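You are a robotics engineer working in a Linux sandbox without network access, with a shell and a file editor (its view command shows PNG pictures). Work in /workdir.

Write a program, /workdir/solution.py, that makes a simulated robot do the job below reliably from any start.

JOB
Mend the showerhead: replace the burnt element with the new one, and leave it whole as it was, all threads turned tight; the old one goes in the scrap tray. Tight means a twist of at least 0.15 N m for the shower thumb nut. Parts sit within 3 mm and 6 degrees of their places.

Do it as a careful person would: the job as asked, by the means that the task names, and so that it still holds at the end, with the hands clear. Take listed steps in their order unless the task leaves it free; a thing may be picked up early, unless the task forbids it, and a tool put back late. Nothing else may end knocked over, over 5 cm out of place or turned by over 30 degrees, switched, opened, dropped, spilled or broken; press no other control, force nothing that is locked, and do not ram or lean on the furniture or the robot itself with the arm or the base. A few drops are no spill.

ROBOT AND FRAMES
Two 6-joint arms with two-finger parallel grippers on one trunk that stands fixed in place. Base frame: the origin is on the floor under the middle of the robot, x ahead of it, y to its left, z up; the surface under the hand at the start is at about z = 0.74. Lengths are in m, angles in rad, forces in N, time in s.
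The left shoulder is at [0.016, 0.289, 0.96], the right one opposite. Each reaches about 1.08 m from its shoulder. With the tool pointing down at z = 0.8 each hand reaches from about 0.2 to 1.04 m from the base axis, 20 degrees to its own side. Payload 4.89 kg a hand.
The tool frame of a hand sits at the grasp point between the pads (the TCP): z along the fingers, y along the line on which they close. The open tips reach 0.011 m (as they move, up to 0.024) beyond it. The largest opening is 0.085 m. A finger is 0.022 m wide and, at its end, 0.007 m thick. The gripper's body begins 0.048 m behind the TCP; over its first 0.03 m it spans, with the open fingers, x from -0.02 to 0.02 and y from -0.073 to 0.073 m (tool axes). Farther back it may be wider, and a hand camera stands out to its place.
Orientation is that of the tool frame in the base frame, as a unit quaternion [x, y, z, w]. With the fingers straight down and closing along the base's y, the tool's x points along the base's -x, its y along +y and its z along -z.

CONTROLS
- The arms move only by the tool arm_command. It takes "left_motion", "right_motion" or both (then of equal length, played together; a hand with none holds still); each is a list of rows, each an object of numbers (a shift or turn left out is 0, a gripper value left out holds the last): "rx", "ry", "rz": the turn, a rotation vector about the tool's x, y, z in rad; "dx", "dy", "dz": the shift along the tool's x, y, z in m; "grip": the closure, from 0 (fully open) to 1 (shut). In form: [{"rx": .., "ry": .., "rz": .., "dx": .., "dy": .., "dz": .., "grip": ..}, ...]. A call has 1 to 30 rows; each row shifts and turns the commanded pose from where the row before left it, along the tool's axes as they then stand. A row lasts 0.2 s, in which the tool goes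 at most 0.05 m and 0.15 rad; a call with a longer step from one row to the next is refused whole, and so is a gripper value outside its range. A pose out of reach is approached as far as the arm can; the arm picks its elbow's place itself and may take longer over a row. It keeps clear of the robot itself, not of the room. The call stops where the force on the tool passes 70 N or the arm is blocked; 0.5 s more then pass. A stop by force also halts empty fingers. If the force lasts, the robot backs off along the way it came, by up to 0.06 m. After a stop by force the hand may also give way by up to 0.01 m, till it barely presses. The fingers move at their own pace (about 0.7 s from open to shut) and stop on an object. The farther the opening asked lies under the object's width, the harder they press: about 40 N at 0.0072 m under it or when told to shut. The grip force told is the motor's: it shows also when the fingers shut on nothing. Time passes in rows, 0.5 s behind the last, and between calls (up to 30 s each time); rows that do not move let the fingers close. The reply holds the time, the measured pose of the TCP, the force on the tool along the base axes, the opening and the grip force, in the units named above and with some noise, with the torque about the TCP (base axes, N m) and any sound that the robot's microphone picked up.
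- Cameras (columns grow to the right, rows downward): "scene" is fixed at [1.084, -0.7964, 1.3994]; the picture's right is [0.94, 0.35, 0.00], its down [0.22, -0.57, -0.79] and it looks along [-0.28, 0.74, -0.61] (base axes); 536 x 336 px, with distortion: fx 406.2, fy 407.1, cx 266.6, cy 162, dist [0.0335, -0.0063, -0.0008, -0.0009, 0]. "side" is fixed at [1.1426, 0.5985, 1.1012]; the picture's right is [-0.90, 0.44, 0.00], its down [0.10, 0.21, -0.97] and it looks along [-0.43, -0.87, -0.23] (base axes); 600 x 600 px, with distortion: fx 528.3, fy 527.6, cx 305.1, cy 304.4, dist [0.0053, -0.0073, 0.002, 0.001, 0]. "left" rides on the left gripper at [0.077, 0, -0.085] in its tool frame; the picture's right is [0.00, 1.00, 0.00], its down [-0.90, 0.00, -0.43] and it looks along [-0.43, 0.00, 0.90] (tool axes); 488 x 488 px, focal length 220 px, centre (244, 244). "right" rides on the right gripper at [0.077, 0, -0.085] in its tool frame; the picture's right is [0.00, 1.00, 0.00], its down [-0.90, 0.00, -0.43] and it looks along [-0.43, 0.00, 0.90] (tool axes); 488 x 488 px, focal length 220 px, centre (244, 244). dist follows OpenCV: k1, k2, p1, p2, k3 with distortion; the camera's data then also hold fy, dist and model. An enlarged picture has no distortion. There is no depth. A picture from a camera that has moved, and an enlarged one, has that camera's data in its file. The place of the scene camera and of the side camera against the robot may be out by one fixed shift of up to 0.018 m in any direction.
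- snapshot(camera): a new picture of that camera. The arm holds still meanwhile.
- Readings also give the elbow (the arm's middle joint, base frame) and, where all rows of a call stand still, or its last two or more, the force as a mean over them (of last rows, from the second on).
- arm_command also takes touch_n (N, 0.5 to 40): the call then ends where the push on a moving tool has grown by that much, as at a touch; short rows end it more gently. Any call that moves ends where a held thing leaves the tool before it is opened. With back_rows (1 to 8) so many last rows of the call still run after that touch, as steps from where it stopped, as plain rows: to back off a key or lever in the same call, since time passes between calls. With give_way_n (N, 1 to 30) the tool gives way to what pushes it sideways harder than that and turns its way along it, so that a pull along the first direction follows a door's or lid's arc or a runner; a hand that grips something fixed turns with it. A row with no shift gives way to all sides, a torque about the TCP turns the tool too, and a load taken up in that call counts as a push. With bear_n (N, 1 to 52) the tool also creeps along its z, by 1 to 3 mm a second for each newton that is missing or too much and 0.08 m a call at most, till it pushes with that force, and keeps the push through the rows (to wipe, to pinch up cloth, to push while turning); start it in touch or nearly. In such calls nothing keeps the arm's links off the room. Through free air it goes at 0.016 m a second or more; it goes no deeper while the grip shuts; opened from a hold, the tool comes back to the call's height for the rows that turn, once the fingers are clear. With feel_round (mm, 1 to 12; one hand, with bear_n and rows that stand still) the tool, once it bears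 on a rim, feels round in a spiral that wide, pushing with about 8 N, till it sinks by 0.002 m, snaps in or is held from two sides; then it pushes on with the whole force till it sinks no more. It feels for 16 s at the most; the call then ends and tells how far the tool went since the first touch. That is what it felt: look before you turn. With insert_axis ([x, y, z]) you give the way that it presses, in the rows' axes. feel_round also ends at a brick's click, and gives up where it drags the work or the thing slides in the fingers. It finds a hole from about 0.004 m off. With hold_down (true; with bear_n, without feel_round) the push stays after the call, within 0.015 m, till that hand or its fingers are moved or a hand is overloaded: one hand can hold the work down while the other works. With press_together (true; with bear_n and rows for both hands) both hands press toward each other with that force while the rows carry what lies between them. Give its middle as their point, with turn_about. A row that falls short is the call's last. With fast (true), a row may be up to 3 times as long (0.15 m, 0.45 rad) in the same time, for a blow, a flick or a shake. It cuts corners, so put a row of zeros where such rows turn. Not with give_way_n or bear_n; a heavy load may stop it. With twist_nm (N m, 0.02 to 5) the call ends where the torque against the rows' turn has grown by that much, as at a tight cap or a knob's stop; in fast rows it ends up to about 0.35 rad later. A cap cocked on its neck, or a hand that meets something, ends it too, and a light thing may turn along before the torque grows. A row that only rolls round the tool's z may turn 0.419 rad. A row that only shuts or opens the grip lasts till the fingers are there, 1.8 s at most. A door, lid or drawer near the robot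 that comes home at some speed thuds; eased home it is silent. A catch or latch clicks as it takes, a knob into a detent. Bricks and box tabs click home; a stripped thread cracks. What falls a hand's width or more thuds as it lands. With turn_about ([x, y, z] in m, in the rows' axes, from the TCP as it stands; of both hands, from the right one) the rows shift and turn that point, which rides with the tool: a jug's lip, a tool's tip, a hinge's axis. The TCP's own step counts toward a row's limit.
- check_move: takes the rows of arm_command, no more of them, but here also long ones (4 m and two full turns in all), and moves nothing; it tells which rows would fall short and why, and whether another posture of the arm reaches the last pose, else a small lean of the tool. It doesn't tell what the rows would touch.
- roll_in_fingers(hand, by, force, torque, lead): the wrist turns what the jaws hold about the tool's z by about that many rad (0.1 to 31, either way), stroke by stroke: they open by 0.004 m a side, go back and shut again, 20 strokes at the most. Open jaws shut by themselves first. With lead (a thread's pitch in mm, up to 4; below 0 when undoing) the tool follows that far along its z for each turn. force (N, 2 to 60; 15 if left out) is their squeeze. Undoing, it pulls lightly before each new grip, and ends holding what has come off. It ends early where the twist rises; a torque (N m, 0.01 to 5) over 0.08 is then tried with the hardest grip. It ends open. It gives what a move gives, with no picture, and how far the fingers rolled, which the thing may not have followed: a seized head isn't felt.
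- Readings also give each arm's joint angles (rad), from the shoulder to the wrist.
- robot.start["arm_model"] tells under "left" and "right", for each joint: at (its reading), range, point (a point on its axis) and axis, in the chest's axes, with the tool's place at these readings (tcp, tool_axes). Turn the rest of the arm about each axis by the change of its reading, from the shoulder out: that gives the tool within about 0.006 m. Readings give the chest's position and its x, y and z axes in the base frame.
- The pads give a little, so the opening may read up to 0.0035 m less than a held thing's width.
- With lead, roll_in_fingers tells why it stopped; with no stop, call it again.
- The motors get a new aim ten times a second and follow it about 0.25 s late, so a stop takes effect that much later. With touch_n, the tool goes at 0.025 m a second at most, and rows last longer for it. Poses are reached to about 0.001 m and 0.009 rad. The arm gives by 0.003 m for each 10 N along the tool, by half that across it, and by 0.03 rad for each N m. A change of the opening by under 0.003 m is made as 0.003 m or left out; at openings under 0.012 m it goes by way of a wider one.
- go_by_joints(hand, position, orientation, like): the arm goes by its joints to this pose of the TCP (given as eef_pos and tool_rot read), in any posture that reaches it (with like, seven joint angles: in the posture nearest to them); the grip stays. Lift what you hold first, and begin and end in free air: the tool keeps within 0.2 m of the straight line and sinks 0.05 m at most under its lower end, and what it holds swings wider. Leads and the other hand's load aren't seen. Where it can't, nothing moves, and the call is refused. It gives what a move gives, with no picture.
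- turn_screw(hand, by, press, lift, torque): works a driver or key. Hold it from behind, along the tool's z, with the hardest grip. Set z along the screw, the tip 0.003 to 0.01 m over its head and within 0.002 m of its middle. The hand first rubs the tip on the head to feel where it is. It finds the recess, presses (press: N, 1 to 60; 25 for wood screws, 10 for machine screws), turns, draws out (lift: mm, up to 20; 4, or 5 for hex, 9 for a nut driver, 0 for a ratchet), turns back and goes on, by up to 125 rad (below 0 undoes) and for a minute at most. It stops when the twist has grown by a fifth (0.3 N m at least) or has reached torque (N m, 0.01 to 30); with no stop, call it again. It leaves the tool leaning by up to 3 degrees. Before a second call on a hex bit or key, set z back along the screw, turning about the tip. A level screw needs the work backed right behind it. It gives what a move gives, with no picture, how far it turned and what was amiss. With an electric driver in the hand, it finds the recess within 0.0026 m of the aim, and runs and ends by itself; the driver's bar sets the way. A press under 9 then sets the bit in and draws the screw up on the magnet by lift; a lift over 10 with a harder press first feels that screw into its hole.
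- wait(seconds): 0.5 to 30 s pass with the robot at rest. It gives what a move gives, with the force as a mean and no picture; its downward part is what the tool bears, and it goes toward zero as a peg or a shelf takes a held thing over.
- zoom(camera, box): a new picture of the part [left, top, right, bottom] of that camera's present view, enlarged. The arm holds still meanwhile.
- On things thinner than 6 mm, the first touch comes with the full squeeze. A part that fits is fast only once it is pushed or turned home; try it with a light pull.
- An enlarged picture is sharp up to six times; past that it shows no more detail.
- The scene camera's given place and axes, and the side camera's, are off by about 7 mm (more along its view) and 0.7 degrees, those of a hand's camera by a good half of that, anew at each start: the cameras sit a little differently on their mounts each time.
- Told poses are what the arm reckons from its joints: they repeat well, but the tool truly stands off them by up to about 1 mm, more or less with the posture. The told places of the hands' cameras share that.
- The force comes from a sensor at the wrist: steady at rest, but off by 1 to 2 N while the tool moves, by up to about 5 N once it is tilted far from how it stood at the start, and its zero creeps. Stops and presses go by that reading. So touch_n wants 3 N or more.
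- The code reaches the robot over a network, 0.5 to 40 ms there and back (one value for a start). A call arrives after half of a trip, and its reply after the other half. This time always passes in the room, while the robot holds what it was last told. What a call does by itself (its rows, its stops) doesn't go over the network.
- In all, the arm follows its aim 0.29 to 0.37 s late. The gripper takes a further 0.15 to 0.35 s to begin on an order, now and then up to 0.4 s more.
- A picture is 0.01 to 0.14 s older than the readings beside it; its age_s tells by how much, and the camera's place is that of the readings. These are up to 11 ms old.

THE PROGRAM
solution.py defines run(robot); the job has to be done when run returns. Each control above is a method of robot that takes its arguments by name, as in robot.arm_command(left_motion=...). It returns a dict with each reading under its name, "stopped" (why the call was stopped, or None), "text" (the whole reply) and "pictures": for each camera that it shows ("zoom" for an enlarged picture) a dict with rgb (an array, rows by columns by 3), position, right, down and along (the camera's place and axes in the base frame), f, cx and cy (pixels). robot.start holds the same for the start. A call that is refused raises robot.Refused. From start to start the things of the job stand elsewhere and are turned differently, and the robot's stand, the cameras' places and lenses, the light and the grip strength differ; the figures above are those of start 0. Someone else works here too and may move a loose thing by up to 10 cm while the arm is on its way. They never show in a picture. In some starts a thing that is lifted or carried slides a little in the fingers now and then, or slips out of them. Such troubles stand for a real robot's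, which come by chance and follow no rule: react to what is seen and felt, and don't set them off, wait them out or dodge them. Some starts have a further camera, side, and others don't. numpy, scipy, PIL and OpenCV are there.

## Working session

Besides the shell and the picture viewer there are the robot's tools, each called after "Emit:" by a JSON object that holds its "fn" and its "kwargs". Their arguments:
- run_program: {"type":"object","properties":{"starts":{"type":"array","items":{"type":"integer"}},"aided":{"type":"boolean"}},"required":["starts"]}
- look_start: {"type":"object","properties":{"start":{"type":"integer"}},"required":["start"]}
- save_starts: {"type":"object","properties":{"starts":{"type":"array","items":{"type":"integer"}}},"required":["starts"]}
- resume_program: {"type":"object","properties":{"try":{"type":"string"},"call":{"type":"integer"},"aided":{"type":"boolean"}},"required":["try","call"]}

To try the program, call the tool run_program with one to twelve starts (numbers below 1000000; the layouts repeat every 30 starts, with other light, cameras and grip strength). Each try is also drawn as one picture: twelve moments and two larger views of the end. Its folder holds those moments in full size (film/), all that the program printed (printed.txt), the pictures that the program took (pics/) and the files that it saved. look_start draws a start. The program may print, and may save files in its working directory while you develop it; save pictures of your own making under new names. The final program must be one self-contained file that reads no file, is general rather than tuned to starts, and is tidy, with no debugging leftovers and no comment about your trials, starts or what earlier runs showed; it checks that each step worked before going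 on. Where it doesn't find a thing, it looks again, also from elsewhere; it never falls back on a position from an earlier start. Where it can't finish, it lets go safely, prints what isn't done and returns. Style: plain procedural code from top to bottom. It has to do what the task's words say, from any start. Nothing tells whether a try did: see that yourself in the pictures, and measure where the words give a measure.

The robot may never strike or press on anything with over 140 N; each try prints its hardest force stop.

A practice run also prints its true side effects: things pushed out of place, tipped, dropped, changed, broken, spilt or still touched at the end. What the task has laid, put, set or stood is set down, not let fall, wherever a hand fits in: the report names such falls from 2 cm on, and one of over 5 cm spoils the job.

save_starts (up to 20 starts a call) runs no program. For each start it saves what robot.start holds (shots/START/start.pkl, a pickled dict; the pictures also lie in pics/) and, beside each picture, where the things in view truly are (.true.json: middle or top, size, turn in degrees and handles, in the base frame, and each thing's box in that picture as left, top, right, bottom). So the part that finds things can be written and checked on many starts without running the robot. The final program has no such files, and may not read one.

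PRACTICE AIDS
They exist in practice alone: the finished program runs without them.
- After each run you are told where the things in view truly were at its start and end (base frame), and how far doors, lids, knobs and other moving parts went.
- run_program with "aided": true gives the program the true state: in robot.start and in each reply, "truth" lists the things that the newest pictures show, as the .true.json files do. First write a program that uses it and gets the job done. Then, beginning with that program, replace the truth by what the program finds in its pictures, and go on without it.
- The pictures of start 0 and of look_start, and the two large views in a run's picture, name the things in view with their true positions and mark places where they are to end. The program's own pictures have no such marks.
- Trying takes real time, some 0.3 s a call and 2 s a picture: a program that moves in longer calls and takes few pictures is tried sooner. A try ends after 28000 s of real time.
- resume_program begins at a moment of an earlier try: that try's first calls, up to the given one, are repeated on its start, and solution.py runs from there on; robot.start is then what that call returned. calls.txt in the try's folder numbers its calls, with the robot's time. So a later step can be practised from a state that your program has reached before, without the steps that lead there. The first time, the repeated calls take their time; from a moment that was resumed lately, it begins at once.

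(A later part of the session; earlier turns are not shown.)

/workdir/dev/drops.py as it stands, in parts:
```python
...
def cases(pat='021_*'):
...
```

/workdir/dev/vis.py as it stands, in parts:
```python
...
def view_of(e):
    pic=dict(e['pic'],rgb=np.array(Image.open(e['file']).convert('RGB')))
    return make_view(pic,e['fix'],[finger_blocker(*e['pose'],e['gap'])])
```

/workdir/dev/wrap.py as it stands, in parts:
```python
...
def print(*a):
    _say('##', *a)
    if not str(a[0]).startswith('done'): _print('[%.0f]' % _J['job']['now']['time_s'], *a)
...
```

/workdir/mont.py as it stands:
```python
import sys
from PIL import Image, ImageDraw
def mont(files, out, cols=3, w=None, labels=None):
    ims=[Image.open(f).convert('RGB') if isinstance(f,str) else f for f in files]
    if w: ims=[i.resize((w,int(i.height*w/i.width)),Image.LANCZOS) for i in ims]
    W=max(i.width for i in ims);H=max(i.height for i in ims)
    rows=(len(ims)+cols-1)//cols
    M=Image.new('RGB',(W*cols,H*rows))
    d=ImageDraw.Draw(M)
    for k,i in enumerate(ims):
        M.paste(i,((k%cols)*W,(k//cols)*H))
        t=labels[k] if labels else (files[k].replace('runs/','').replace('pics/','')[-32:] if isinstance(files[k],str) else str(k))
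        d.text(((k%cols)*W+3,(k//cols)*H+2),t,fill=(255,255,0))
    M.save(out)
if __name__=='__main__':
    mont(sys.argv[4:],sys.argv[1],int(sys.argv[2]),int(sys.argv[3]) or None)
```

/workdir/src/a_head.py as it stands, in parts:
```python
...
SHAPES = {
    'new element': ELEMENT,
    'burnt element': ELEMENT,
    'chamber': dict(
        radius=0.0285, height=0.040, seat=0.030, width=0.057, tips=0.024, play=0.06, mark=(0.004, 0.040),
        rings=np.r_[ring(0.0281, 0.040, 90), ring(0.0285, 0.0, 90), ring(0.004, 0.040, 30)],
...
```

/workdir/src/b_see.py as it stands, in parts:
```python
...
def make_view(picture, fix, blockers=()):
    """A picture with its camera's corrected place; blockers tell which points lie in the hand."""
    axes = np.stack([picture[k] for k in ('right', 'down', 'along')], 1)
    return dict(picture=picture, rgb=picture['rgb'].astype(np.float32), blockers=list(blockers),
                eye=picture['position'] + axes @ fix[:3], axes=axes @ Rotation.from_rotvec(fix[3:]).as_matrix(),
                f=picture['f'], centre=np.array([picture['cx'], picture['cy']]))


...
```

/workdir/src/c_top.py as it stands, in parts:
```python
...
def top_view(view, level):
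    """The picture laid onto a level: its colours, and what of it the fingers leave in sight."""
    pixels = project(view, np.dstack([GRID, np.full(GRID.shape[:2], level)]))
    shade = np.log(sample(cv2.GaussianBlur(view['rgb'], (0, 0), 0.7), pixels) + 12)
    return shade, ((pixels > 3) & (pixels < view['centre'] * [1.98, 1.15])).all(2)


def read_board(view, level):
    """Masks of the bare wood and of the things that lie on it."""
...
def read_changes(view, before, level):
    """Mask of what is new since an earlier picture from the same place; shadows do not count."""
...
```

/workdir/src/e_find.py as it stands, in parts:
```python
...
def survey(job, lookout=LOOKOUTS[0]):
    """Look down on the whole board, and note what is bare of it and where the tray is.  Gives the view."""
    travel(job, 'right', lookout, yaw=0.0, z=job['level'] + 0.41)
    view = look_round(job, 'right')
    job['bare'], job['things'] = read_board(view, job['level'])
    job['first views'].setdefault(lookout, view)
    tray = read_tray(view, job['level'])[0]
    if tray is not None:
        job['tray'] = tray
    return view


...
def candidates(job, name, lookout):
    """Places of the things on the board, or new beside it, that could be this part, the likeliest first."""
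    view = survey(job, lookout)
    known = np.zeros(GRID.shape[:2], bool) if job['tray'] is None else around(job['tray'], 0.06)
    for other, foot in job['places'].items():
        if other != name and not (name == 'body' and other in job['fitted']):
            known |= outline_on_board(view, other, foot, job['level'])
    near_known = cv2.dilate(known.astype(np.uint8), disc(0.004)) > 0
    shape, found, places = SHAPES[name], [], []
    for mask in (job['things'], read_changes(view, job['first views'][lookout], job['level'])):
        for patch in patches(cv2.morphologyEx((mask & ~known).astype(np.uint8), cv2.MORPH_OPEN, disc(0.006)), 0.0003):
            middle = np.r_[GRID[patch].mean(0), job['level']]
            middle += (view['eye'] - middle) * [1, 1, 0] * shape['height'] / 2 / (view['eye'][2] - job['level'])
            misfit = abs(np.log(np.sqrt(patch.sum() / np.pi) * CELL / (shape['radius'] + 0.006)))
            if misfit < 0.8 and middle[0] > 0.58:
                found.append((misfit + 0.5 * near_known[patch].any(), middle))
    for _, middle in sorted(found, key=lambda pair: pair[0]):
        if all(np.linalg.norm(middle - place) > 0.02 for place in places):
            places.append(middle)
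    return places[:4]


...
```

```bash
cd /workdir; cat src/f_hand.py
```

```text
# ---------------------------------------------------------------- handling a part

def opening_for(name):
    return SHAPES[name]['width'] + 0.018


def height_map(job, name):
    """How high the other things reach over the board; the leaflet stands along its near edge."""
    heights = np.zeros(GRID.shape[:2], np.float32)
    for patch in patches(job['things'], 0.006):
        heights[patch] = 0.04
    for other, foot in job['places'].items():
        for radius, _, top in SHAPES[other]['solid'] if other != name else ():
            heights = np.maximum(heights, around(foot, radius) * np.float32(foot[2] + top - job['level']))
    heights[GRID[..., 0] < GRID[job['bare']][:, 0].min() - 0.04] = 0.2
    return cv2.blur(cv2.dilate(heights, disc(0.004)), (5, 5))


def best_stance(job, hand, name, options):
    """Choose among (cost, place of the finger tips, yaw, lean) so that the open hand has room and reaches."""
    back = np.arange(0, 0.3, 0.012)
    half_x = np.interp(back, (0.06, 0.072, 0.11, 0.16), (0.011, 0.02, 0.04, 0.05))
    half_y = np.interp(back, (0, 0.072, 0.11, 0.16), (opening_for(name) / 2 + 0.007, 0.073, 0.073, 0.04))
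    hull = np.concatenate([np.c_[x * half_x, y * half_y, -back] for x in (-1, 0, 1) for y in (-1, 1)]
                          + [np.c_[x * half_x, 0 * back, -back][back > 0.07] for x in (-1, 1)]
                          + [[(0.095, y, -0.1) for y in (-0.03, 0, 0.03)]])
    heights = height_map(job, name) + np.float32(job['level'])

    def total(option):
        cost, tips, yaw, lean = option
        points = tips + hull @ tool_axes([0, 0, 0, yaw, lean]).T
        buried = sample(heights, (points[None, :, 1::-1] - GRID[0, 0, ::-1]) / CELL)[0] - points[:, 2]
        wrist = upright(np.r_[tips, yaw, lean])
        strain = max(span_from(hand, wrist) - REACH, 0) + max(abs(yaw - middle_yaw(hand, wrist)) - SWING, 0)
        return cost + 20 * np.maximum(buried, 0).sum() + 100 * strain + 0.05 * abs(yaw - SIDEWAYS)

    return min(options, key=total)[2:]


def skew_of(axes):
    """The lean at which a part stands upright, from its axes in those of the tool."""
    return np.arctan2(axes[0, 2], -axes[2, 2])


def grip_point(name, foot, axes, tool):
    """Where the finger tips take a part: low on its side, or past its middle if it has fallen over."""
    shape, middle = SHAPES[name], middle_of(name, foot, axes)
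    if abs(axes[2, 2]) < 0.5:
        return middle + 0.003 * axes[:, 2] * (shape is ELEMENT) + 0.006 * tool[:, 2]
    axis = axes[:, 2] * np.sign(axes[2, 2])
    skew = tool[:, 0] @ axis
    low = shape['tips'] - shape['height'] / 2 + 0.011 * abs(skew)
    return middle + low * axis + 0.02 * skew * tool[:, 0] * [1, 1, 0]


def stance_for(job, hand, name, foot, axes):
    """The yaw and lean with which to take a part so that it can then be stood upright."""
    tilt, turns = np.arccos(np.clip(axes[2, 2], -1, 1)), np.arange(-24, 25) * np.pi / 12
    if np.sin(tilt) > 0.08:
        yaws = np.arctan2(axes[1, 2], axes[0, 2]) + turns[::12]
    elif 'element' in name:                    # its plate must stay in sight
        yaws = [yaw_of(axes) + turn for turn in turns[::2] if abs(wrapped(turn, np.pi)) < 0.6]
    else:
        yaws = turns
    options = []
    for yaw in yaws:
        for lean in {LEANS[0], -0.25, 0.0, 0.25, 0.45, 0.7, 0.85, *np.clip([-tilt, tilt], LEANS[0], 0.85).round(2)}:
            tool = tool_axes([0, 0, 0, yaw, lean])
            skew = skew_of(tool.T @ axes)
            cost = 2 * abs(skew - np.clip(skew, *LEANS)) + abs(skew) * (3 if name == 'rose' else 0.6) + 0.2 * (lean < 0)
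            options.append((cost, grip_point(name, foot, axes, tool), yaw, lean))
    return best_stance(job, hand, name, options)


def grasp(job, hand, name, foot, axes, home, stance=None):
    """Close the fingers on a part.  home is where to put it if things go wrong; None is on the spot."""
    yaw, lean = stance or stance_for(job, hand, name, foot, axes)
    tool = tool_axes([0, 0, 0, yaw, lean])
    tips = grip_point(name, foot, axes, tool)
    tcp = tips - tool[:, 2] * tip_reach(SHAPES[name]['width'])
    over = tcp[2] - tips[2] + middle_of(name, foot, axes)[2] + depth_of(name, axes) + 0.002 + 0.03 * abs(lean)
    move(job, hand, opening_for(name))
    travel(job, hand, tcp, yaw, over + 0.005, lean)
    move(job, hand, shifted(job['aim'][hand], z=over - job['aim'][hand][2]))
    if lower(job, hand, tcp[2], step=0.005) > tcp[2] + 0.003:
        raise Trouble(f'the fingers met something on their way to the {name}')
    idle = dict(idle_push=push_of(job, hand), idle_twist=job['now'][hand + '_moment'][2])
    move(job, hand, 0.0)
    job['held'] = dict(idle, hand=hand, name=name, home=home,
                       foot=(foot - pose(job, hand)[0]) @ tool * [1, 0, 1], axes=tool.T @ axes)
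    check_hold(job, hand)


def held_pose(job):
    """Foot and axes of the held part, by where it is thought to sit in the fingers."""
    held = job['held']
    tcp, tool = pose(job, held['hand'])
    return tcp + tool @ held['foot'], tool @ held['axes']


def measure_held(job):
    """See how the part sits in the fingers.  Gives how far that is from what was thought."""
    held = job['held']
    if held['name'] == 'washer':               # the grip squeezes it out of shape
        return 0.0
    before, axes = held_pose(job)
    found = measure(job, held['hand'], held['name'], before, axes, 0.01, IN_HAND)
    if not found:
        raise Trouble(f"the {held['name']} is not seen in the fingers as it was taken")
    tcp, tool = pose(job, held['hand'])
    held['foot'], held['axes'] = (found[0] - tcp) @ tool, tool.T @ found[1]
    return np.linalg.norm(found[0] - before)


def release(job, hand):
    name, job['held'] = job['held']['name'], None
    move(job, hand, opening_for(name))
    rise(job, hand)


def set_down(job, spot):
    """Stand the held part on a spot, or let it tip over toward that if the tool cannot lean so far."""
    held = job['held']
    hand, name, skew = held['hand'], held['name'], skew_of(held['axes'])
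    leans = np.clip(skew, *LEANS) * np.array([1.0, 0.85, 0.7]) if abs(skew) > 0.1 else [0.0]

    def tcp_for(yaw, lean):
        tool = tool_axes([0, 0, 0, yaw, lean])
        return spot + depth_of(name, tool @ held['axes']) * UP - tool @ middle_of(name, held['foot'], held['axes'])

    reach = tip_reach(SHAPES[name]['width'])
    yaw, lean = best_stance(job, hand, name, [
        (abs(skew - lean), tcp_for(yaw, lean) + reach * tool_axes([0, 0, 0, yaw, lean])[:, 2], yaw, lean)
        for yaw in np.arange(-12, 13) * np.pi / 12 for lean in leans])
    tcp = tcp_for(yaw, lean)
    travel(job, hand, tcp, yaw, lean=lean)
    move(job, hand, shifted(job['aim'][hand], z=tcp[2] + 0.018 + 0.03 * abs(lean) - job['aim'][hand][2]))
    lower(job, hand, tcp[2] - 0.008)
    job['places'][name] = np.r_[middle_of(name, *held_pose(job))[:2], spot[2]]
    release(job, hand)


def look_past_held(job, hand, place):
    """Carry the part to where the camera is over a place and sees it beside the part."""
    travel(job, hand, place - [0.0, 0.052 + SHAPES[job['held']['name']]['radius'], 0.0])


def put_back(job):
    """After a trouble: set down what is held, open the fingers and lift both hands clear."""
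    for _ in range(2):
        try:
            if job['held'] and job['held']['home'] is not None:
                home, job['held']['home'] = job['held']['home'], None
                set_down(job, home)
            if job['held']:
                move(job, job['held']['hand'], measured_aim(job, job['held']['hand']))
                release(job, job['held']['hand'])
            for hand in BASES:
                if gap_of(job, hand) < 0.03:
                    move(job, hand, 0.045)
                rise(job, hand)
            return
        except Trouble as trouble:
            print('while letting go:', trouble)


# ---------------------------------------------------------------- the nut on its thread

def ease(job):
    """The aim at which the right hand stays where it is and presses no more."""
    aim = job['aim']['right']
    return np.r_[aim[:2], pose(job, 'right')[0][2], aim[3:]]


def grip_nut(job, foot_z, yaw):
    """Take hold of the nut, whose foot is at that height on the rod, with the wrist at that yaw."""
    foot = np.r_[job['places']['body'][:2], foot_z]
    if not job['held']:
        grasp(job, 'right', 'nut', foot, np.eye(3), None, (yaw, 0.0))
        return
    held, job['held'] = job['held'], None
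    move(job, 'right', ease(job), 0.039, np.r_[ease(job)[:3], yaw, 0.0])
    job['aim']['right'] = ease(job)
    move(job, 'right', np.r_[ease(job)[:2], foot_z + held['foot'][2], yaw, 0.0], 0.0)
    job['held'] = held
    check_hold(job, 'right')


def turn_nut(job, angle, force, **manner):
    """Bear on the gripped nut and turn it along its thread; a positive angle undoes it."""
    press(job, force)
    return move(job, 'right', shifted(job['aim']['right'], z=angle * LEAD, yaw=angle), **manner)


def on_thread(job):
    """Pull lightly at the gripped nut.  Tells whether the weight of the showerhead comes with it."""
    eased = ease(job)
    move(job, 'right', shifted(eased, z=0.0035), step=0.003)
    caught = job['held']['idle_push'] - push_of(job, 'right') > 2.7
    if caught:
        move(job, 'right', eased, step=0.002)
    return caught


def undo_nut(job):
    """Unscrew the nut, stroke by stroke, until it comes free; near the thread's end the push is light."""
    yaw, rise_by = middle_yaw('right', job['places']['body']) - SWING, 2 * SWING * LEAD
    for count in range(10):
        last = (count + 1) * rise_by > THREAD
        grip_nut(job, seat_of(job, 'nut')[2] + min(count * rise_by, THREAD), yaw)
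        turn_nut(job, 2 * SWING, PUSH / 2 if last else PUSH, roll=0.4 if count else 0.2)
        if last and not on_thread(job):
            return
    raise Trouble('the nut does not come off')


def start_nut(job):
    """Give the nut, which rests on the rod's tip, its first turn.  Tells whether the thread has taken it."""
    home, job['held']['home'] = job['held']['home'], None
    turn_nut(job, -2 * SWING, PUSH / 2, roll=0.2, twist_nm=0.1)
    if not on_thread(job):
        job['held']['home'] = home
    return job['held']['home'] is None


def tighten_nut(job):
    """Run the nut down to its seat, then tighten it while pressing so that the body stays put."""
    find_body(job)
    seat, yaw = seat_of(job, 'nut')[2], middle_yaw('right', job['places']['body']) + SWING
    for count in range(1, 9):
        grip_nut(job, seat + max(THREAD - count * 2 * SWING * LEAD, 0.0), yaw)
        if turn_nut(job, -2 * SWING, PUSH, roll=0.1, twist_nm=0.08):
            break
    else:
        raise Trouble('the nut does not run down the thread')
    if job['aim']['right'][3] < yaw - 2 * SWING + 0.9:
        grip_nut(job, seat, yaw)
    for _ in range(22):
        turn_nut(job, -0.04, PUSH, roll=0.021)
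        if held_pose(job)[0][2] < seat - 0.01:
            raise Trouble('the fingers slide down the nut')
        if job['now']['right_moment'][2] - job['held']['idle_twist'] > TIGHT:
            press(job, 0)
            release(job, 'right')
            return
    raise Trouble('the nut does not get tight')
```

```bash
cd /workdir; cat src/g_steps.py; cat dev/wrap.py; cat dev/t_cand.py; cat dev/drops.py
```

```text
# ---------------------------------------------------------------- the steps

def draw_near(job):
    """Lift the showerhead a little toward the robot, by its nut, if it stands too far away to be worked on."""
    foot = find_body(job)[0]
    too_far = span_from('right', foot) - REACH
    if too_far > 0:
        way = np.r_[BASES['right'] - foot[:2], 0] / span_from('right', foot) * (too_far + 0.012)
        grasp(job, 'right', 'nut', seat_of(job, 'nut'), np.eye(3), None)
        gripping = job['aim']['right']
        move(job, 'right', shifted(gripping, z=0.008), shifted(gripping, *way[:2], z=0.008), step=0.005)
        lower(job, 'right', gripping[2] - 0.002, step=0.002)
        release(job, 'right')
        job['places']['body'] = foot + way
        if span_from('right', find_body(job)[0]) > REACH:
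            raise Trouble('the showerhead is out of reach')


def feel_nut(job):
    """The height of the nut's top, felt with the shut fingers."""
    top = seat_of(job, 'nut')[2] + SHAPES['nut']['height'] + tip_reach(0.0)
    move(job, 'right', 0.0)
    travel(job, 'right', job['places']['body'], z=top + 0.02)
    touch = lower(job, 'right', top - 0.015, step=0.002)
    if touch < top - 0.012:
        raise Trouble('the fingers did not meet the nut')
    move(job, 'right', shifted(job['aim']['right'], z=0.012), 0.085)
    return touch - tip_reach(0.0)


def calibrate(job):
    """Measure the board's level by touch, then the right camera's place by the rose's holes."""
    draw_near(job)
    job['level'] = feel_nut(job) - SHAPES['nut']['seat'] - SHAPES['nut']['height']
    foot = np.r_[job['places']['body'][:2], job['level'] + SHAPES['rose']['seat']]
    axes, sightings = np.eye(3), []
    for shift, yaw, height in ((0, -2.4, 0.155), (0, 0.8, 0.155), (0.08, SIDEWAYS, 0.21), (0, SIDEWAYS, 0.155)):
        travel(job, 'right', foot - [shift / 4, shift, 0], yaw, job['level'] + height)
        view = look_at(job, 'right', foot + HOLES[0, 2] * UP, 0.062)
        _, turn, share, pairs = fit_rose(view, 'rose', foot, axes, 0.02, LOOSELY)
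        if share < 0.45:
            raise Trouble("the rose's holes are not seen")
        axes = spin(yaw_of(turn))
        sightings.append((view['picture'], *pairs))
    fix, foot, miss = camera_fix(sightings, foot, axes)
    if miss > 1.2:
        raise Trouble('the views of the rose do not agree')
    job['fix']['right'], job['calibrated'] = fix, True
    job['places']['body'] = np.r_[foot[:2], job['level']]


def lift(job):
    """Raise the part just taken; from now on its old place tells nothing."""
    hand, name = job['held']['hand'], job['held']['name']
    job['places'].pop(name, None)
    job['fitted'] = [other for other in job['fitted'] if other != name]
    rise(job, hand, step=0.015)


def stand_on_board(job, name):
    """Find a loose part and see to it that it stands upright on the board, in reach.  Gives its foot and axes."""
    for _ in range(5):
        foot, axes = find_loose(job, name)
        if axes[2, 2] > 0.995 and abs(foot[2] - job['level']) < 0.003 and in_reach(name, foot):
            return foot, axes
        grasp(job, 'right', name, foot, axes, free_spot(job, name))
        lift(job)
        set_down(job, job['held']['home'])
    raise Trouble(f'the {name} does not come to stand on the board')


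def take_off(job, name):
    """Take the topmost part off the rod and stand it on the board."""
    spot = free_spot(job, name)
    found = find_on_rod(job, name)
    if found:
        if name == 'nut':
            undo_nut(job)
            job['held']['home'] = spot
        else:
            grasp(job, 'right', name, *found, spot)
        lift(job)
        set_down(job, spot)
    elif name == 'nut' and name in job['fitted']:
        raise Trouble('the nut is not seen on its seat')
    stand_on_board(job, name)


def bring_over_rod(job, name):
    """Line the held part up with the rod, and the element's holes with the pins."""
    look_past_held(job, 'right', job['places']['body'])
    measure_held(job)
    body = measure_body(job, job['places']['body'], 0.012)
    if not body:
        raise Trouble('the showerhead is not where it was')
    yaw = middle_yaw('right', body[0]) + SWING if name == 'nut' else SIDEWAYS
    for _ in range(3):
        if name == 'new element':
            turn = yaw_of(body[1]) - yaw_of(held_pose(job)[1])
            yaw = SIDEWAYS + wrapped(job['aim']['right'][3] + turn - SIDEWAYS, np.pi)
        travel(job, 'right', body[0] - tool_axes([0, 0, 0, yaw, 0]) @ job['held']['foot'], yaw)
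        if measure_held(job) < 0.0008:
            break
    if held_pose(job)[1][2, 2] < np.cos(SHAPES[name]['play']):
        raise Trouble(f'the {name} has tilted in the fingers')


def lower_onto_rod(job, name):
    """Let the held part down to its seat, the nut to its thread; where it catches, try a little aside."""
    shape, centre, below = SHAPES[name], job['aim']['right'], job['held']['foot'][2]
    seat = seat_of(job, name)[2] + THREAD * (name == 'nut')
    landing = seat + max(below, tip_reach(shape['width'])) + shape.get('drop', 0.002)
    for x, y in ring(0.0014, 0.0, 6)[[0, 3, 1, 4, 2, 5, 0], :2]:
        if lower(job, 'right', seat + below - 0.004) < landing and (name != 'nut' or start_nut(job)):
            return
        raised = shifted(job['aim']['right'], z=0.006)
        move(job, 'right', raised, np.r_[centre[:2] + [x, y], raised[2], centre[3:]], step=0.01)
    raise Trouble(f'the {name} does not go onto the rod')


def push_washer_home(job):
    """Come down astride the rod, in case the washer hangs on its tip."""
    top = seat_of(job, 'washer')[2] + SHAPES['washer']['height']
    move(job, 'right', 0.013)
    travel(job, 'right', job['places']['body'])
    lower(job, 'right', top + tip_reach(0.013) + 0.0005, step=0.002)
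    move(job, 'right', shifted(job['aim']['right'], z=0.012), opening_for('washer'))


def put_on(job, name):
    """Take a part from the board and fit it on the rod."""
    if name in COVERS and name not in job['places'] and find_on_rod(job, name):
        return
    foot, axes = stand_on_board(job, name)
    grasp(job, 'right', name, foot, axes, foot)
    lift(job)
    bring_over_rod(job, name)
    lower_onto_rod(job, name)
    release(job, 'right')
    if name == 'washer':
        push_washer_home(job)
    if name != 'nut' and not find_on_rod(job, name):
        raise Trouble(f'the {name} is not seen on its seat')


def tray_is_filled(job):
    return any(read_tray(survey(job, lookout), job['level'])[1] for lookout in LOOKOUTS[::-2])


def scrap(job):
    """Lay the burnt element in the tray, with the left hand if that is too far for the right one."""
    name = 'burnt element'
    if name not in job['places'] and tray_is_filled(job):
        return
    foot, axes = stand_on_board(job, name)
    hand = 'right' if span_from('right', job['tray']) < REACH else 'left'
    grasp(job, hand, name, foot, axes, foot)
    lift(job)
    look_past_held(job, hand, job['tray'])
    tray = read_tray(look_round(job, hand), job['level'])[0]
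    if tray is None or span_from(hand, tray) > REACH + 0.01:
        raise Trouble('the scrap tray is not where it was')
    set_down(job, tray + UP * TRAY_FLOOR)
    del job['places'][name]
    if not tray_is_filled(job):
        raise Trouble(f'the {name} is not seen in the tray')


def check_whole(job):
    if not find_on_rod(job, 'nut') or abs(feel_nut(job) - seat_of(job, 'nut')[2] - SHAPES['nut']['height']) > 0.0015:
        raise Trouble('the nut does not stand as high as it did')


def begin(robot):
    job = dict(robot=robot, now=dict(robot.start), level=BOARD_LEVEL, calibrated=False, held=None, tray=None,
               places={}, fitted=['burnt element'] + COVERS, aim={}, cameras={}, fix={})
    job['first views'] = {}
    for hand in BASES:
        tcp, tool = pose(job, hand)
        view = make_view(robot.start['pictures'][hand], np.zeros(6))
        job['cameras'][hand] = dict(view, eye=(view['eye'] - tcp) @ tool, axes=tool.T @ view['axes'])
        job['aim'][hand], job['fix'][hand] = measured_aim(job, hand), np.zeros(6)
    return job


def attempt(job, step, *arguments):
    """Try a step a few times.  Tells whether it was done."""
    for _ in range(5):
        try:
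            step(job, *arguments)
            return True
        except Trouble as trouble:
            print('trouble:', trouble)
            put_back(job)
    return False


def run(robot):
    job = begin(robot)
    steps = [('measure the showerhead', calibrate), ('find the scrap tray', find_tray)]
    steps += [(f'take off the {name}', take_off, name) for name in job['fitted'][::-1]]
    steps += [(f'fit the {name}', put_on, name) for name in ['new element'] + COVERS]
    steps += [('tighten the nut', tighten_nut), ('check that it is whole', check_whole),
              ('scrap the burnt element', scrap)]
    while steps and attempt(job, *steps[0][1:]):
        print('done:', steps.pop(0)[0])
    for hand in BASES:
        attempt(job, rest, hand)
    if steps:
        print('not done:', '; '.join(step[0] for step in steps))


# ================= development logging (not part of the final program)
import pickle as _pickle, time as _time, io as _io
from PIL import Image as _Image
np.set_printoptions(precision=1, suppress=True, linewidth=200)
_LOG, _FITS, _TRUE, _J = [], [], {}, {}
_NAMES = {'body': 'showerhead body', 'new element': 'new element', 'burnt element': 'burnt element', 'chamber': 'heating chamber',
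          'spreader': 'water spreader', 'rose': 'spray rose', 'washer': 'red sealing washer', 'nut': 'shower thumb nut'}
def _say(*a):
    _LOG.append('%6.1f ' % _J['job']['now']['time_s'] + ' '.join(str(x) for x in a))
_call, _run, _begin, _print = call, run, begin, print
def print(*a):
    _say('##', *a)
    if not str(a[0]).startswith('done'): _print('[%.0f]' % _J['job']['now']['time_s'], *a)
def begin(robot):
    _J['job'] = _begin(robot); return _J['job']
def call(job, control, **a):
    job['now'].pop('truth', None)
    r = _call(job, control, **a); _J['n'] = _J.get('n', 0) + 1
    if control in ('zoom', 'snapshot'):
        _TRUE.clear()
        for t in r.get('truth') or []: _TRUE[t['name']] = t
        pic = r['pictures']['zoom' if control == 'zoom' else a['camera']]
        _FITS.append(dict(n=_J['n'], control=control, pic={k: v for k, v in picture_view(job, a['camera'], pic)['picture'].items() if k != 'rgb'}, truth=dict(_TRUE), hand=a['camera'],
                          fix=job['fix'][a['camera']], pose=pose(job, a['camera']), gap=gap_of(job, a['camera']), level=job['level'], fits=[]))
    else:
        h = a.get('hand') or ('left' if 'left_motion' in a else 'right')
        extra = [l for l in r['text'].split('\n') if l and not l.startswith(('left_', 'right_', 'chest', 'time_s', 'right joints', 'left joints'))]
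        m = measured_aim(job, h)
        _say('c%d' % _J['n'], control[:3], len(a.get(h + '_motion', [])), *[k for k in a if k in ('touch_n', 'twist_nm')], h[0], m[:3] * 1e3, np.degrees(m[3:]), 'F', np.array(r[h + '_contact_force']),
             'Mz', r[h + '_moment'][2], 'gap', r[h + '_finger_gap'], 'f', r[h + '_finger_force'], *[e[:170] for e in extra])
    return r
def _fit(f):
    def g(view, name, foot, axes, span, slack, *a):
        t0 = _time.process_time(); r = f(view, name, foot, axes, span, slack, *a)
        t = _TRUE.get(_NAMES.get(name)); e = ''
        if t and name != 'body': e = 'err %s yaw %.0f tilt %s' % ((r[0] - np.r_[t['centre'][:2], t['foot_top_z'][0]]) * 1e3, t['yaw'], t.get('tilt'))
        _FITS[-1]['fits'].append(dict(name=name, guess=(foot, axes), span=span, slack=slack, result=r[:3]))
        _say('c%d   fit' % _J['n'], name, 'q %.2f' % r[2], r[0] * 1e3, 'moved', (r[0] - foot) * 1e3, 'yaw %.1f tilt %.1f' % (np.degrees(yaw_of(r[1])), np.degrees(np.arccos(min(1, r[1][2, 2])))), e, 't %.1f' % (_time.process_time() - t0))
        return r
    return g
fit_outline, fit_rose = _fit(fit_outline), _fit(fit_rose)
_fit_anyhow = fit_anyhow
def fit_anyhow(views, name, place, span):
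    t0 = _time.process_time(); r = _fit_anyhow(views, name, place, span); t = _TRUE.get(_NAMES.get(name))
    _FITS[-4]['any'] = dict(name=name, place=place, span=span, result=r, places=dict(_J['job']['places']))
    _say('c%d   anyhow' % _J['n'], name, 'q %.2f' % r[2], 'mid', middle_of(name, *r[:2]) * 1e3, 'tilt %.0f' % np.degrees(np.arccos(min(1, r[1][2, 2]))),
         t and 'err %s tilt %s' % ((middle_of(name, *r[:2]) - t['centre']) * 1e3, t['tilt']), 't %.0f' % (_time.process_time() - t0))
    return r
_camera_fix = camera_fix
def camera_fix(*a):
    r = _camera_fix(*a); _say('   fix', r[0] * 1e3, r[1] * 1e3, 'rms %.2f' % r[2], 'level %.4f' % _J['job']['level']); return r
def run(robot):
    try:
        _run(robot)
    finally:
        open('log.txt', 'w').write('\n'.join(_LOG) + '\n'); _pickle.dump(_FITS, open('fits.pkl', 'wb'))
        _print('end at', _J['job']['now']['time_s'], 'calls', _J.get('n'))
from drops import *
miss=0;n=0;cnt=[]
for c in cases():
    v=view_of(c['survey']); lv=c['survey']['level']; T=c['survey']['truth']
    job=dict(level=lv,tray=read_tray(view_of(c['first']),lv)[0],fitted=[],places={}); job['first views']={0:view_of(c['first'])}
    for k,tn in NAMES.items():
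        if tn in T and k!=c['name']: job['places'][k]=np.r_[T[tn]['centre'][:2],T[tn]['foot_top_z'][0]]
    job['places']['body']=np.r_[c['first']['truth']['spray rose']['centre'][:2],lv]
    job['bare'],job['things']=read_board(v,lv); globals()['survey']=None
    import vis; vis.survey=lambda job,l:v
    P=vis.candidates(job,c['name'],0); d=[np.linalg.norm(p[:2]-c['t']['centre'][:2]) for p in P]; n+=1; cnt.append(len(P))
    if not d or min(d)>.015 or np.argmin(d)>0: print(c['id'],c['name'],c['t']['tilt'],np.round(d,3), 'from rod %.3f'%np.linalg.norm(job['places']['body'][:2]-c['t']['centre'][:2]))
print(n,np.bincount(cnt))
for d in sorted(glob.glob('runs/020_*')):
    print(d[-2:],''.join('-EF'[(r[0] is not None)+r[1]] for r in (read_tray(view_of(e),e['level']) for e in fits_of(os.path.basename(d)) if e['control']=='snapshot')),end=' ')
from vis import *
NAMES = {'new element': 'new element', 'burnt element': 'burnt element', 'chamber': 'heating chamber','spreader': 'water spreader', 'rose': 'spray rose', 'washer': 'red sealing washer', 'nut': 'shower thumb nut'}
def cases(pat='021_*'):
    out=[]
    for d in sorted(glob.glob('/workdir/runs/'+pat)):
        F=fits_of(os.path.basename(d))
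        for i,e in enumerate(F):
            if e.get('tag',('',))[0]=='above':
                sides=[]
                for s in F[i+1:i+4]:
                    if s.get('tag',('',))[0]!='side': break
                    sides.append(s)
                name=e['tag'][1]
                out.append(dict(name=name,above=e,sides=sides,survey=F[i-1],first=next(f for f in F if f['control']=='snapshot'),t=F[i-1]['truth'][NAMES[name]],id=f"{e['run'][4:]}:{e['n']}"))
    return out
```

```bash
cd /workdir; export PYTHONPATH=$PYTHONPATH:/workdir:/workdir/dev; cat dev/vis.py; cat > dev/t_chg.py <<'EOF'
from drops import *
import sys
C=cases(); ims=[]
for i in map(int,sys.argv[1:]):
    c=C[i]; v=view_of(c['survey']); v0=view_of(c['first']); lv=c['survey']['level']
    sh,seen=top_view(v,lv); s0,_=top_view(v0,lv)
    ch=read_changes(v,v0,lv); bare,things=read_board(v,lv)
    a=np.clip(np.exp(sh)-12,0,255).astype(np.uint8); b=np.clip(np.exp(s0)-12,0,255).astype(np.uint8)
    m=a.copy(); m[ch]=(255,0,255); m[things]=(m[things]*.5+np.array([0,127,0])).astype(np.uint8)
    ims.append(np.concatenate([b[::-1,::-1],a[::-1,::-1],m[::-1,::-1]],1)); print(c['id'],c['name'],c['t']['centre'], np.round(v['eye']-v0['eye'],4))
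from PIL import Image; Image.fromarray(np.concatenate(ims,0)).save('m.png')
EOF
python3 dev/t_chg.py 0 20 40 60
```

```text
import pickle, json, time, sys
from PIL import Image
from mont import mont
import glob
for _f in sorted(glob.glob('/workdir/src/*.py')): exec(compile(open(_f).read(), _f, 'exec'))
np.set_printoptions(precision=4,suppress=True,linewidth=170)
def load(f):
    p=json.load(open(f+'.json')); p={k:(np.array(v) if isinstance(v,list) else v) for k,v in p.items()}
    p['rgb']=np.array(Image.open(f+'.png').convert('RGB')); return p
def overlay(view,name,foot,axes,scale=1):
    im=cv2.resize(view['picture']['rgb'],None,fx=scale,fy=scale,interpolation=cv2.INTER_CUBIC)
    if name=='rose': P=HOLES
    else:
        sh=SHAPES[name]; E=sh['keys'] if name=='nut' else np.r_[sh['rings'],sh.get('keys',np.zeros((0,6)))]
        P,_=visible_edges(view,name,E,foot,axes)
    for u in project(view,P@axes.T+foot): cv2.circle(im,tuple(int(q) for q in (u+0.5)*scale),1,(0,255,0),-1)
    return Image.fromarray(im)
def yawof(a): return np.degrees(np.arctan2(a[1,0],a[0,0]))
def tiltof(a): return np.degrees(np.arccos(min(1,a[2,2])))
import os
def fits_of(run):
    F=pickle.load(open(f'/workdir/runs/{run}/fits.pkl','rb'))
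    files=sorted(f for f in glob.glob(f'/workdir/runs/{run}/pics/*.png') if not os.path.basename(f).startswith('000_'))
    files.sort(key=lambda f:int(os.path.basename(f).split('_')[0]))
    assert len(files)==len(F),(len(files),len(F))
    for e,f in zip(F,files): e['file']=f; e['run']=run
    return F
def view_of(e):
    pic=dict(e['pic'],rgb=np.array(Image.open(e['file']).convert('RGB')))
    return make_view(pic,e['fix'],[finger_blocker(*e['pose'],e['gap'])])
start61:78 nut [0.707, -0.411, 0.756] [-0.004   0.0038 -0.0037]
start65:74 nut [0.825, -0.497, 0.756] [ 0.0038 -0.0004 -0.0002]
start68:170 new element [0.719, -0.231, 0.764] [-0.0067  0.0001  0.0065]
start74:75 nut [0.838, -0.347, 0.762] [-0.004   0.0008  0.0069]
```

View /workdir/m.png

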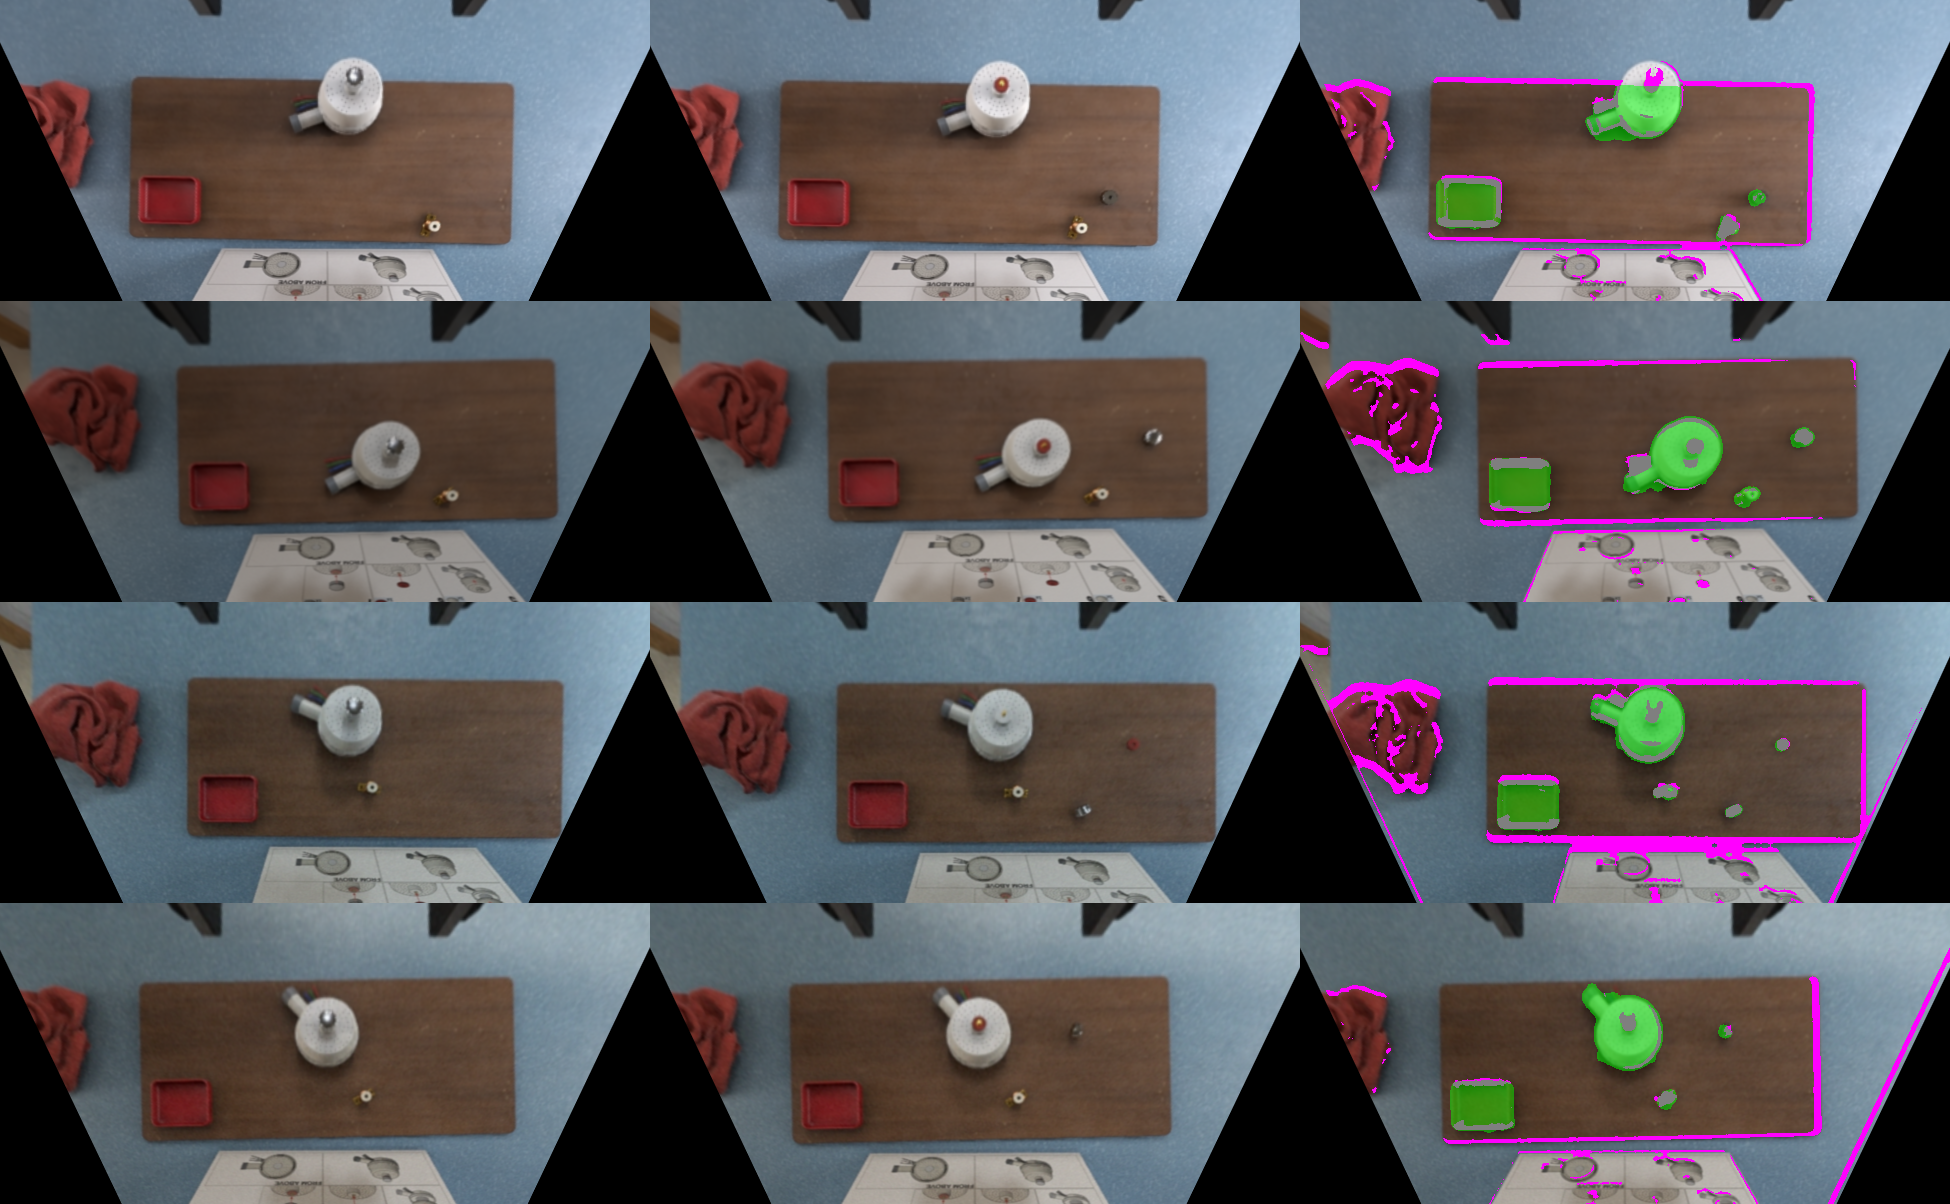

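```bash
cd /workdir; export PYTHONPATH=$PYTHONPATH:/workdir:/workdir/dev; python3 - <<'EOF'
import re
p='src/e_find.py'; s=open(p).read()
s=s.replace("    job['first views'].setdefault(lookout, view)\n","    job['first pictures'].setdefault(lookout, view['picture'])\n")
s=s.replace("""    shape, found, places = SHAPES[name], [], []
    for mask in (job['things'], read_changes(view, job['first views'][lookout], job['level'])):
""","""    changes = read_changes(view, make_view(job['first pictures'][lookout], job['fix']['right']), job['level'])
    shape, found, places = SHAPES[name], [], []
    for mask in (job['things'], changes):
""")
open(p,'w').write(s)
p='src/g_steps.py'; s=open(p).read()
s=s.replace("job['first views'] = {}","job['first pictures'] = {}")
open(p,'w').write(s)
p='dev/t_cand.py'; s=open(p).read()
s=s.replace("job['first views']={0:view_of(c['first'])}","job['first pictures']={0:view_of(c['first'])['picture']}; job['fix']={'right':c['survey']['fix']}").replace("+r[1]]","+int(r[1])]")
open(p,'w').write(s)
EOF
python3 dev/t_cand.py
```

```text
start61:135 rose 5 [0.088] from rod 0.001
start62:226 burnt element 0 [0.075 0.01  0.296] from rod 0.092
start63:95 nut 90 [0.685 0.48 ] from rod 0.436
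start64:205 chamber 22 [0.086 0.338] from rod 0.004
start65:285 burnt element 90 [0.106 0.002 0.207] from rod 0.163
start69:188 spreader 0 [0.295 0.532 0.046] from rod 0.203
start69:222 chamber 90 [0.216 0.009 0.456] from rod 0.136
start69:257 burnt element 110 [0.123 0.122 0.009] from rod 0.212
start71:75 nut 90 [0.452 0.004 0.232] from rod 0.151
start71:196 chamber 21 [0.092 0.159 0.355] from rod 0.004
start73:196 chamber 18 [0.09  0.384] from rod 0.001
start74:132 rose 15 [0.069 0.069] from rod 0.002
start77:288 burnt element 90 [0.196 0.255 0.007] from rod 0.176
74 [ 0  1 17 49  7]
30 EEEEEEEEF 31 EEEEEE-EEE-EEE-E 33 EEEEEEEEEE 35 EEEEEEEEFF-FF-FF-F 38 EEEEEEEEF 41 EEEEEEEEFFF-FF-FF-F 43 EEEEEEEEF 44 EEEEEEEEFF 45 EEEEEEEEFFF 46 EEEEEEEEFF 47 EEEEEEEEF 48 EEEEEEEEF 
```

```bash
cd /workdir; export PYTHONPATH=$PYTHONPATH:/workdir:/workdir/dev; cat > dev/t_chg.py <<'EOF'
from drops import *
import sys
C={c['id']:c for c in cases()}; ims=[]
for i in sys.argv[1:]:
    c=C[i]; v=view_of(c['survey']); v0=make_view(view_of(c['first'])['picture'],c['survey']['fix']); lv=c['survey']['level']
    sh,seen=top_view(v,lv); s0,_=top_view(v0,lv)
    ch=read_changes(v,v0,lv); bare,things=read_board(v,lv)
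    a=np.clip(np.exp(sh)-12,0,255).astype(np.uint8); b=np.clip(np.exp(s0)-12,0,255).astype(np.uint8)
    m=a.copy(); m[ch]=(255,0,255); m[things]=(m[things]*.5+np.array([0,127,0])).astype(np.uint8)
    ims.append(np.concatenate([b[::-1,::-1],a[::-1,::-1],m[::-1,::-1]],1)); print(c['id'],c['name'],c['t']['centre'], np.round(v['eye']-v0['eye'],4))
from PIL import Image; Image.fromarray(np.concatenate(ims,0)).save('m.png')
EOF
python3 dev/t_chg.py start63:95 start69:188 start69:257 start71:75
```

```text
start63:95 nut [0.474, -0.387, 0.754] [-0.0002  0.001  -0.0012]
start69:188 spreader [0.832, -0.309, 0.802] [-0.0005 -0.0002 -0.0008]
start69:257 burnt element [0.693, 0.082, 0.765] [-0.0005  0.0004 -0.0006]
start71:75 nut [0.747, -0.272, 0.762] [-0.0004 -0.0001 -0.0022]
```

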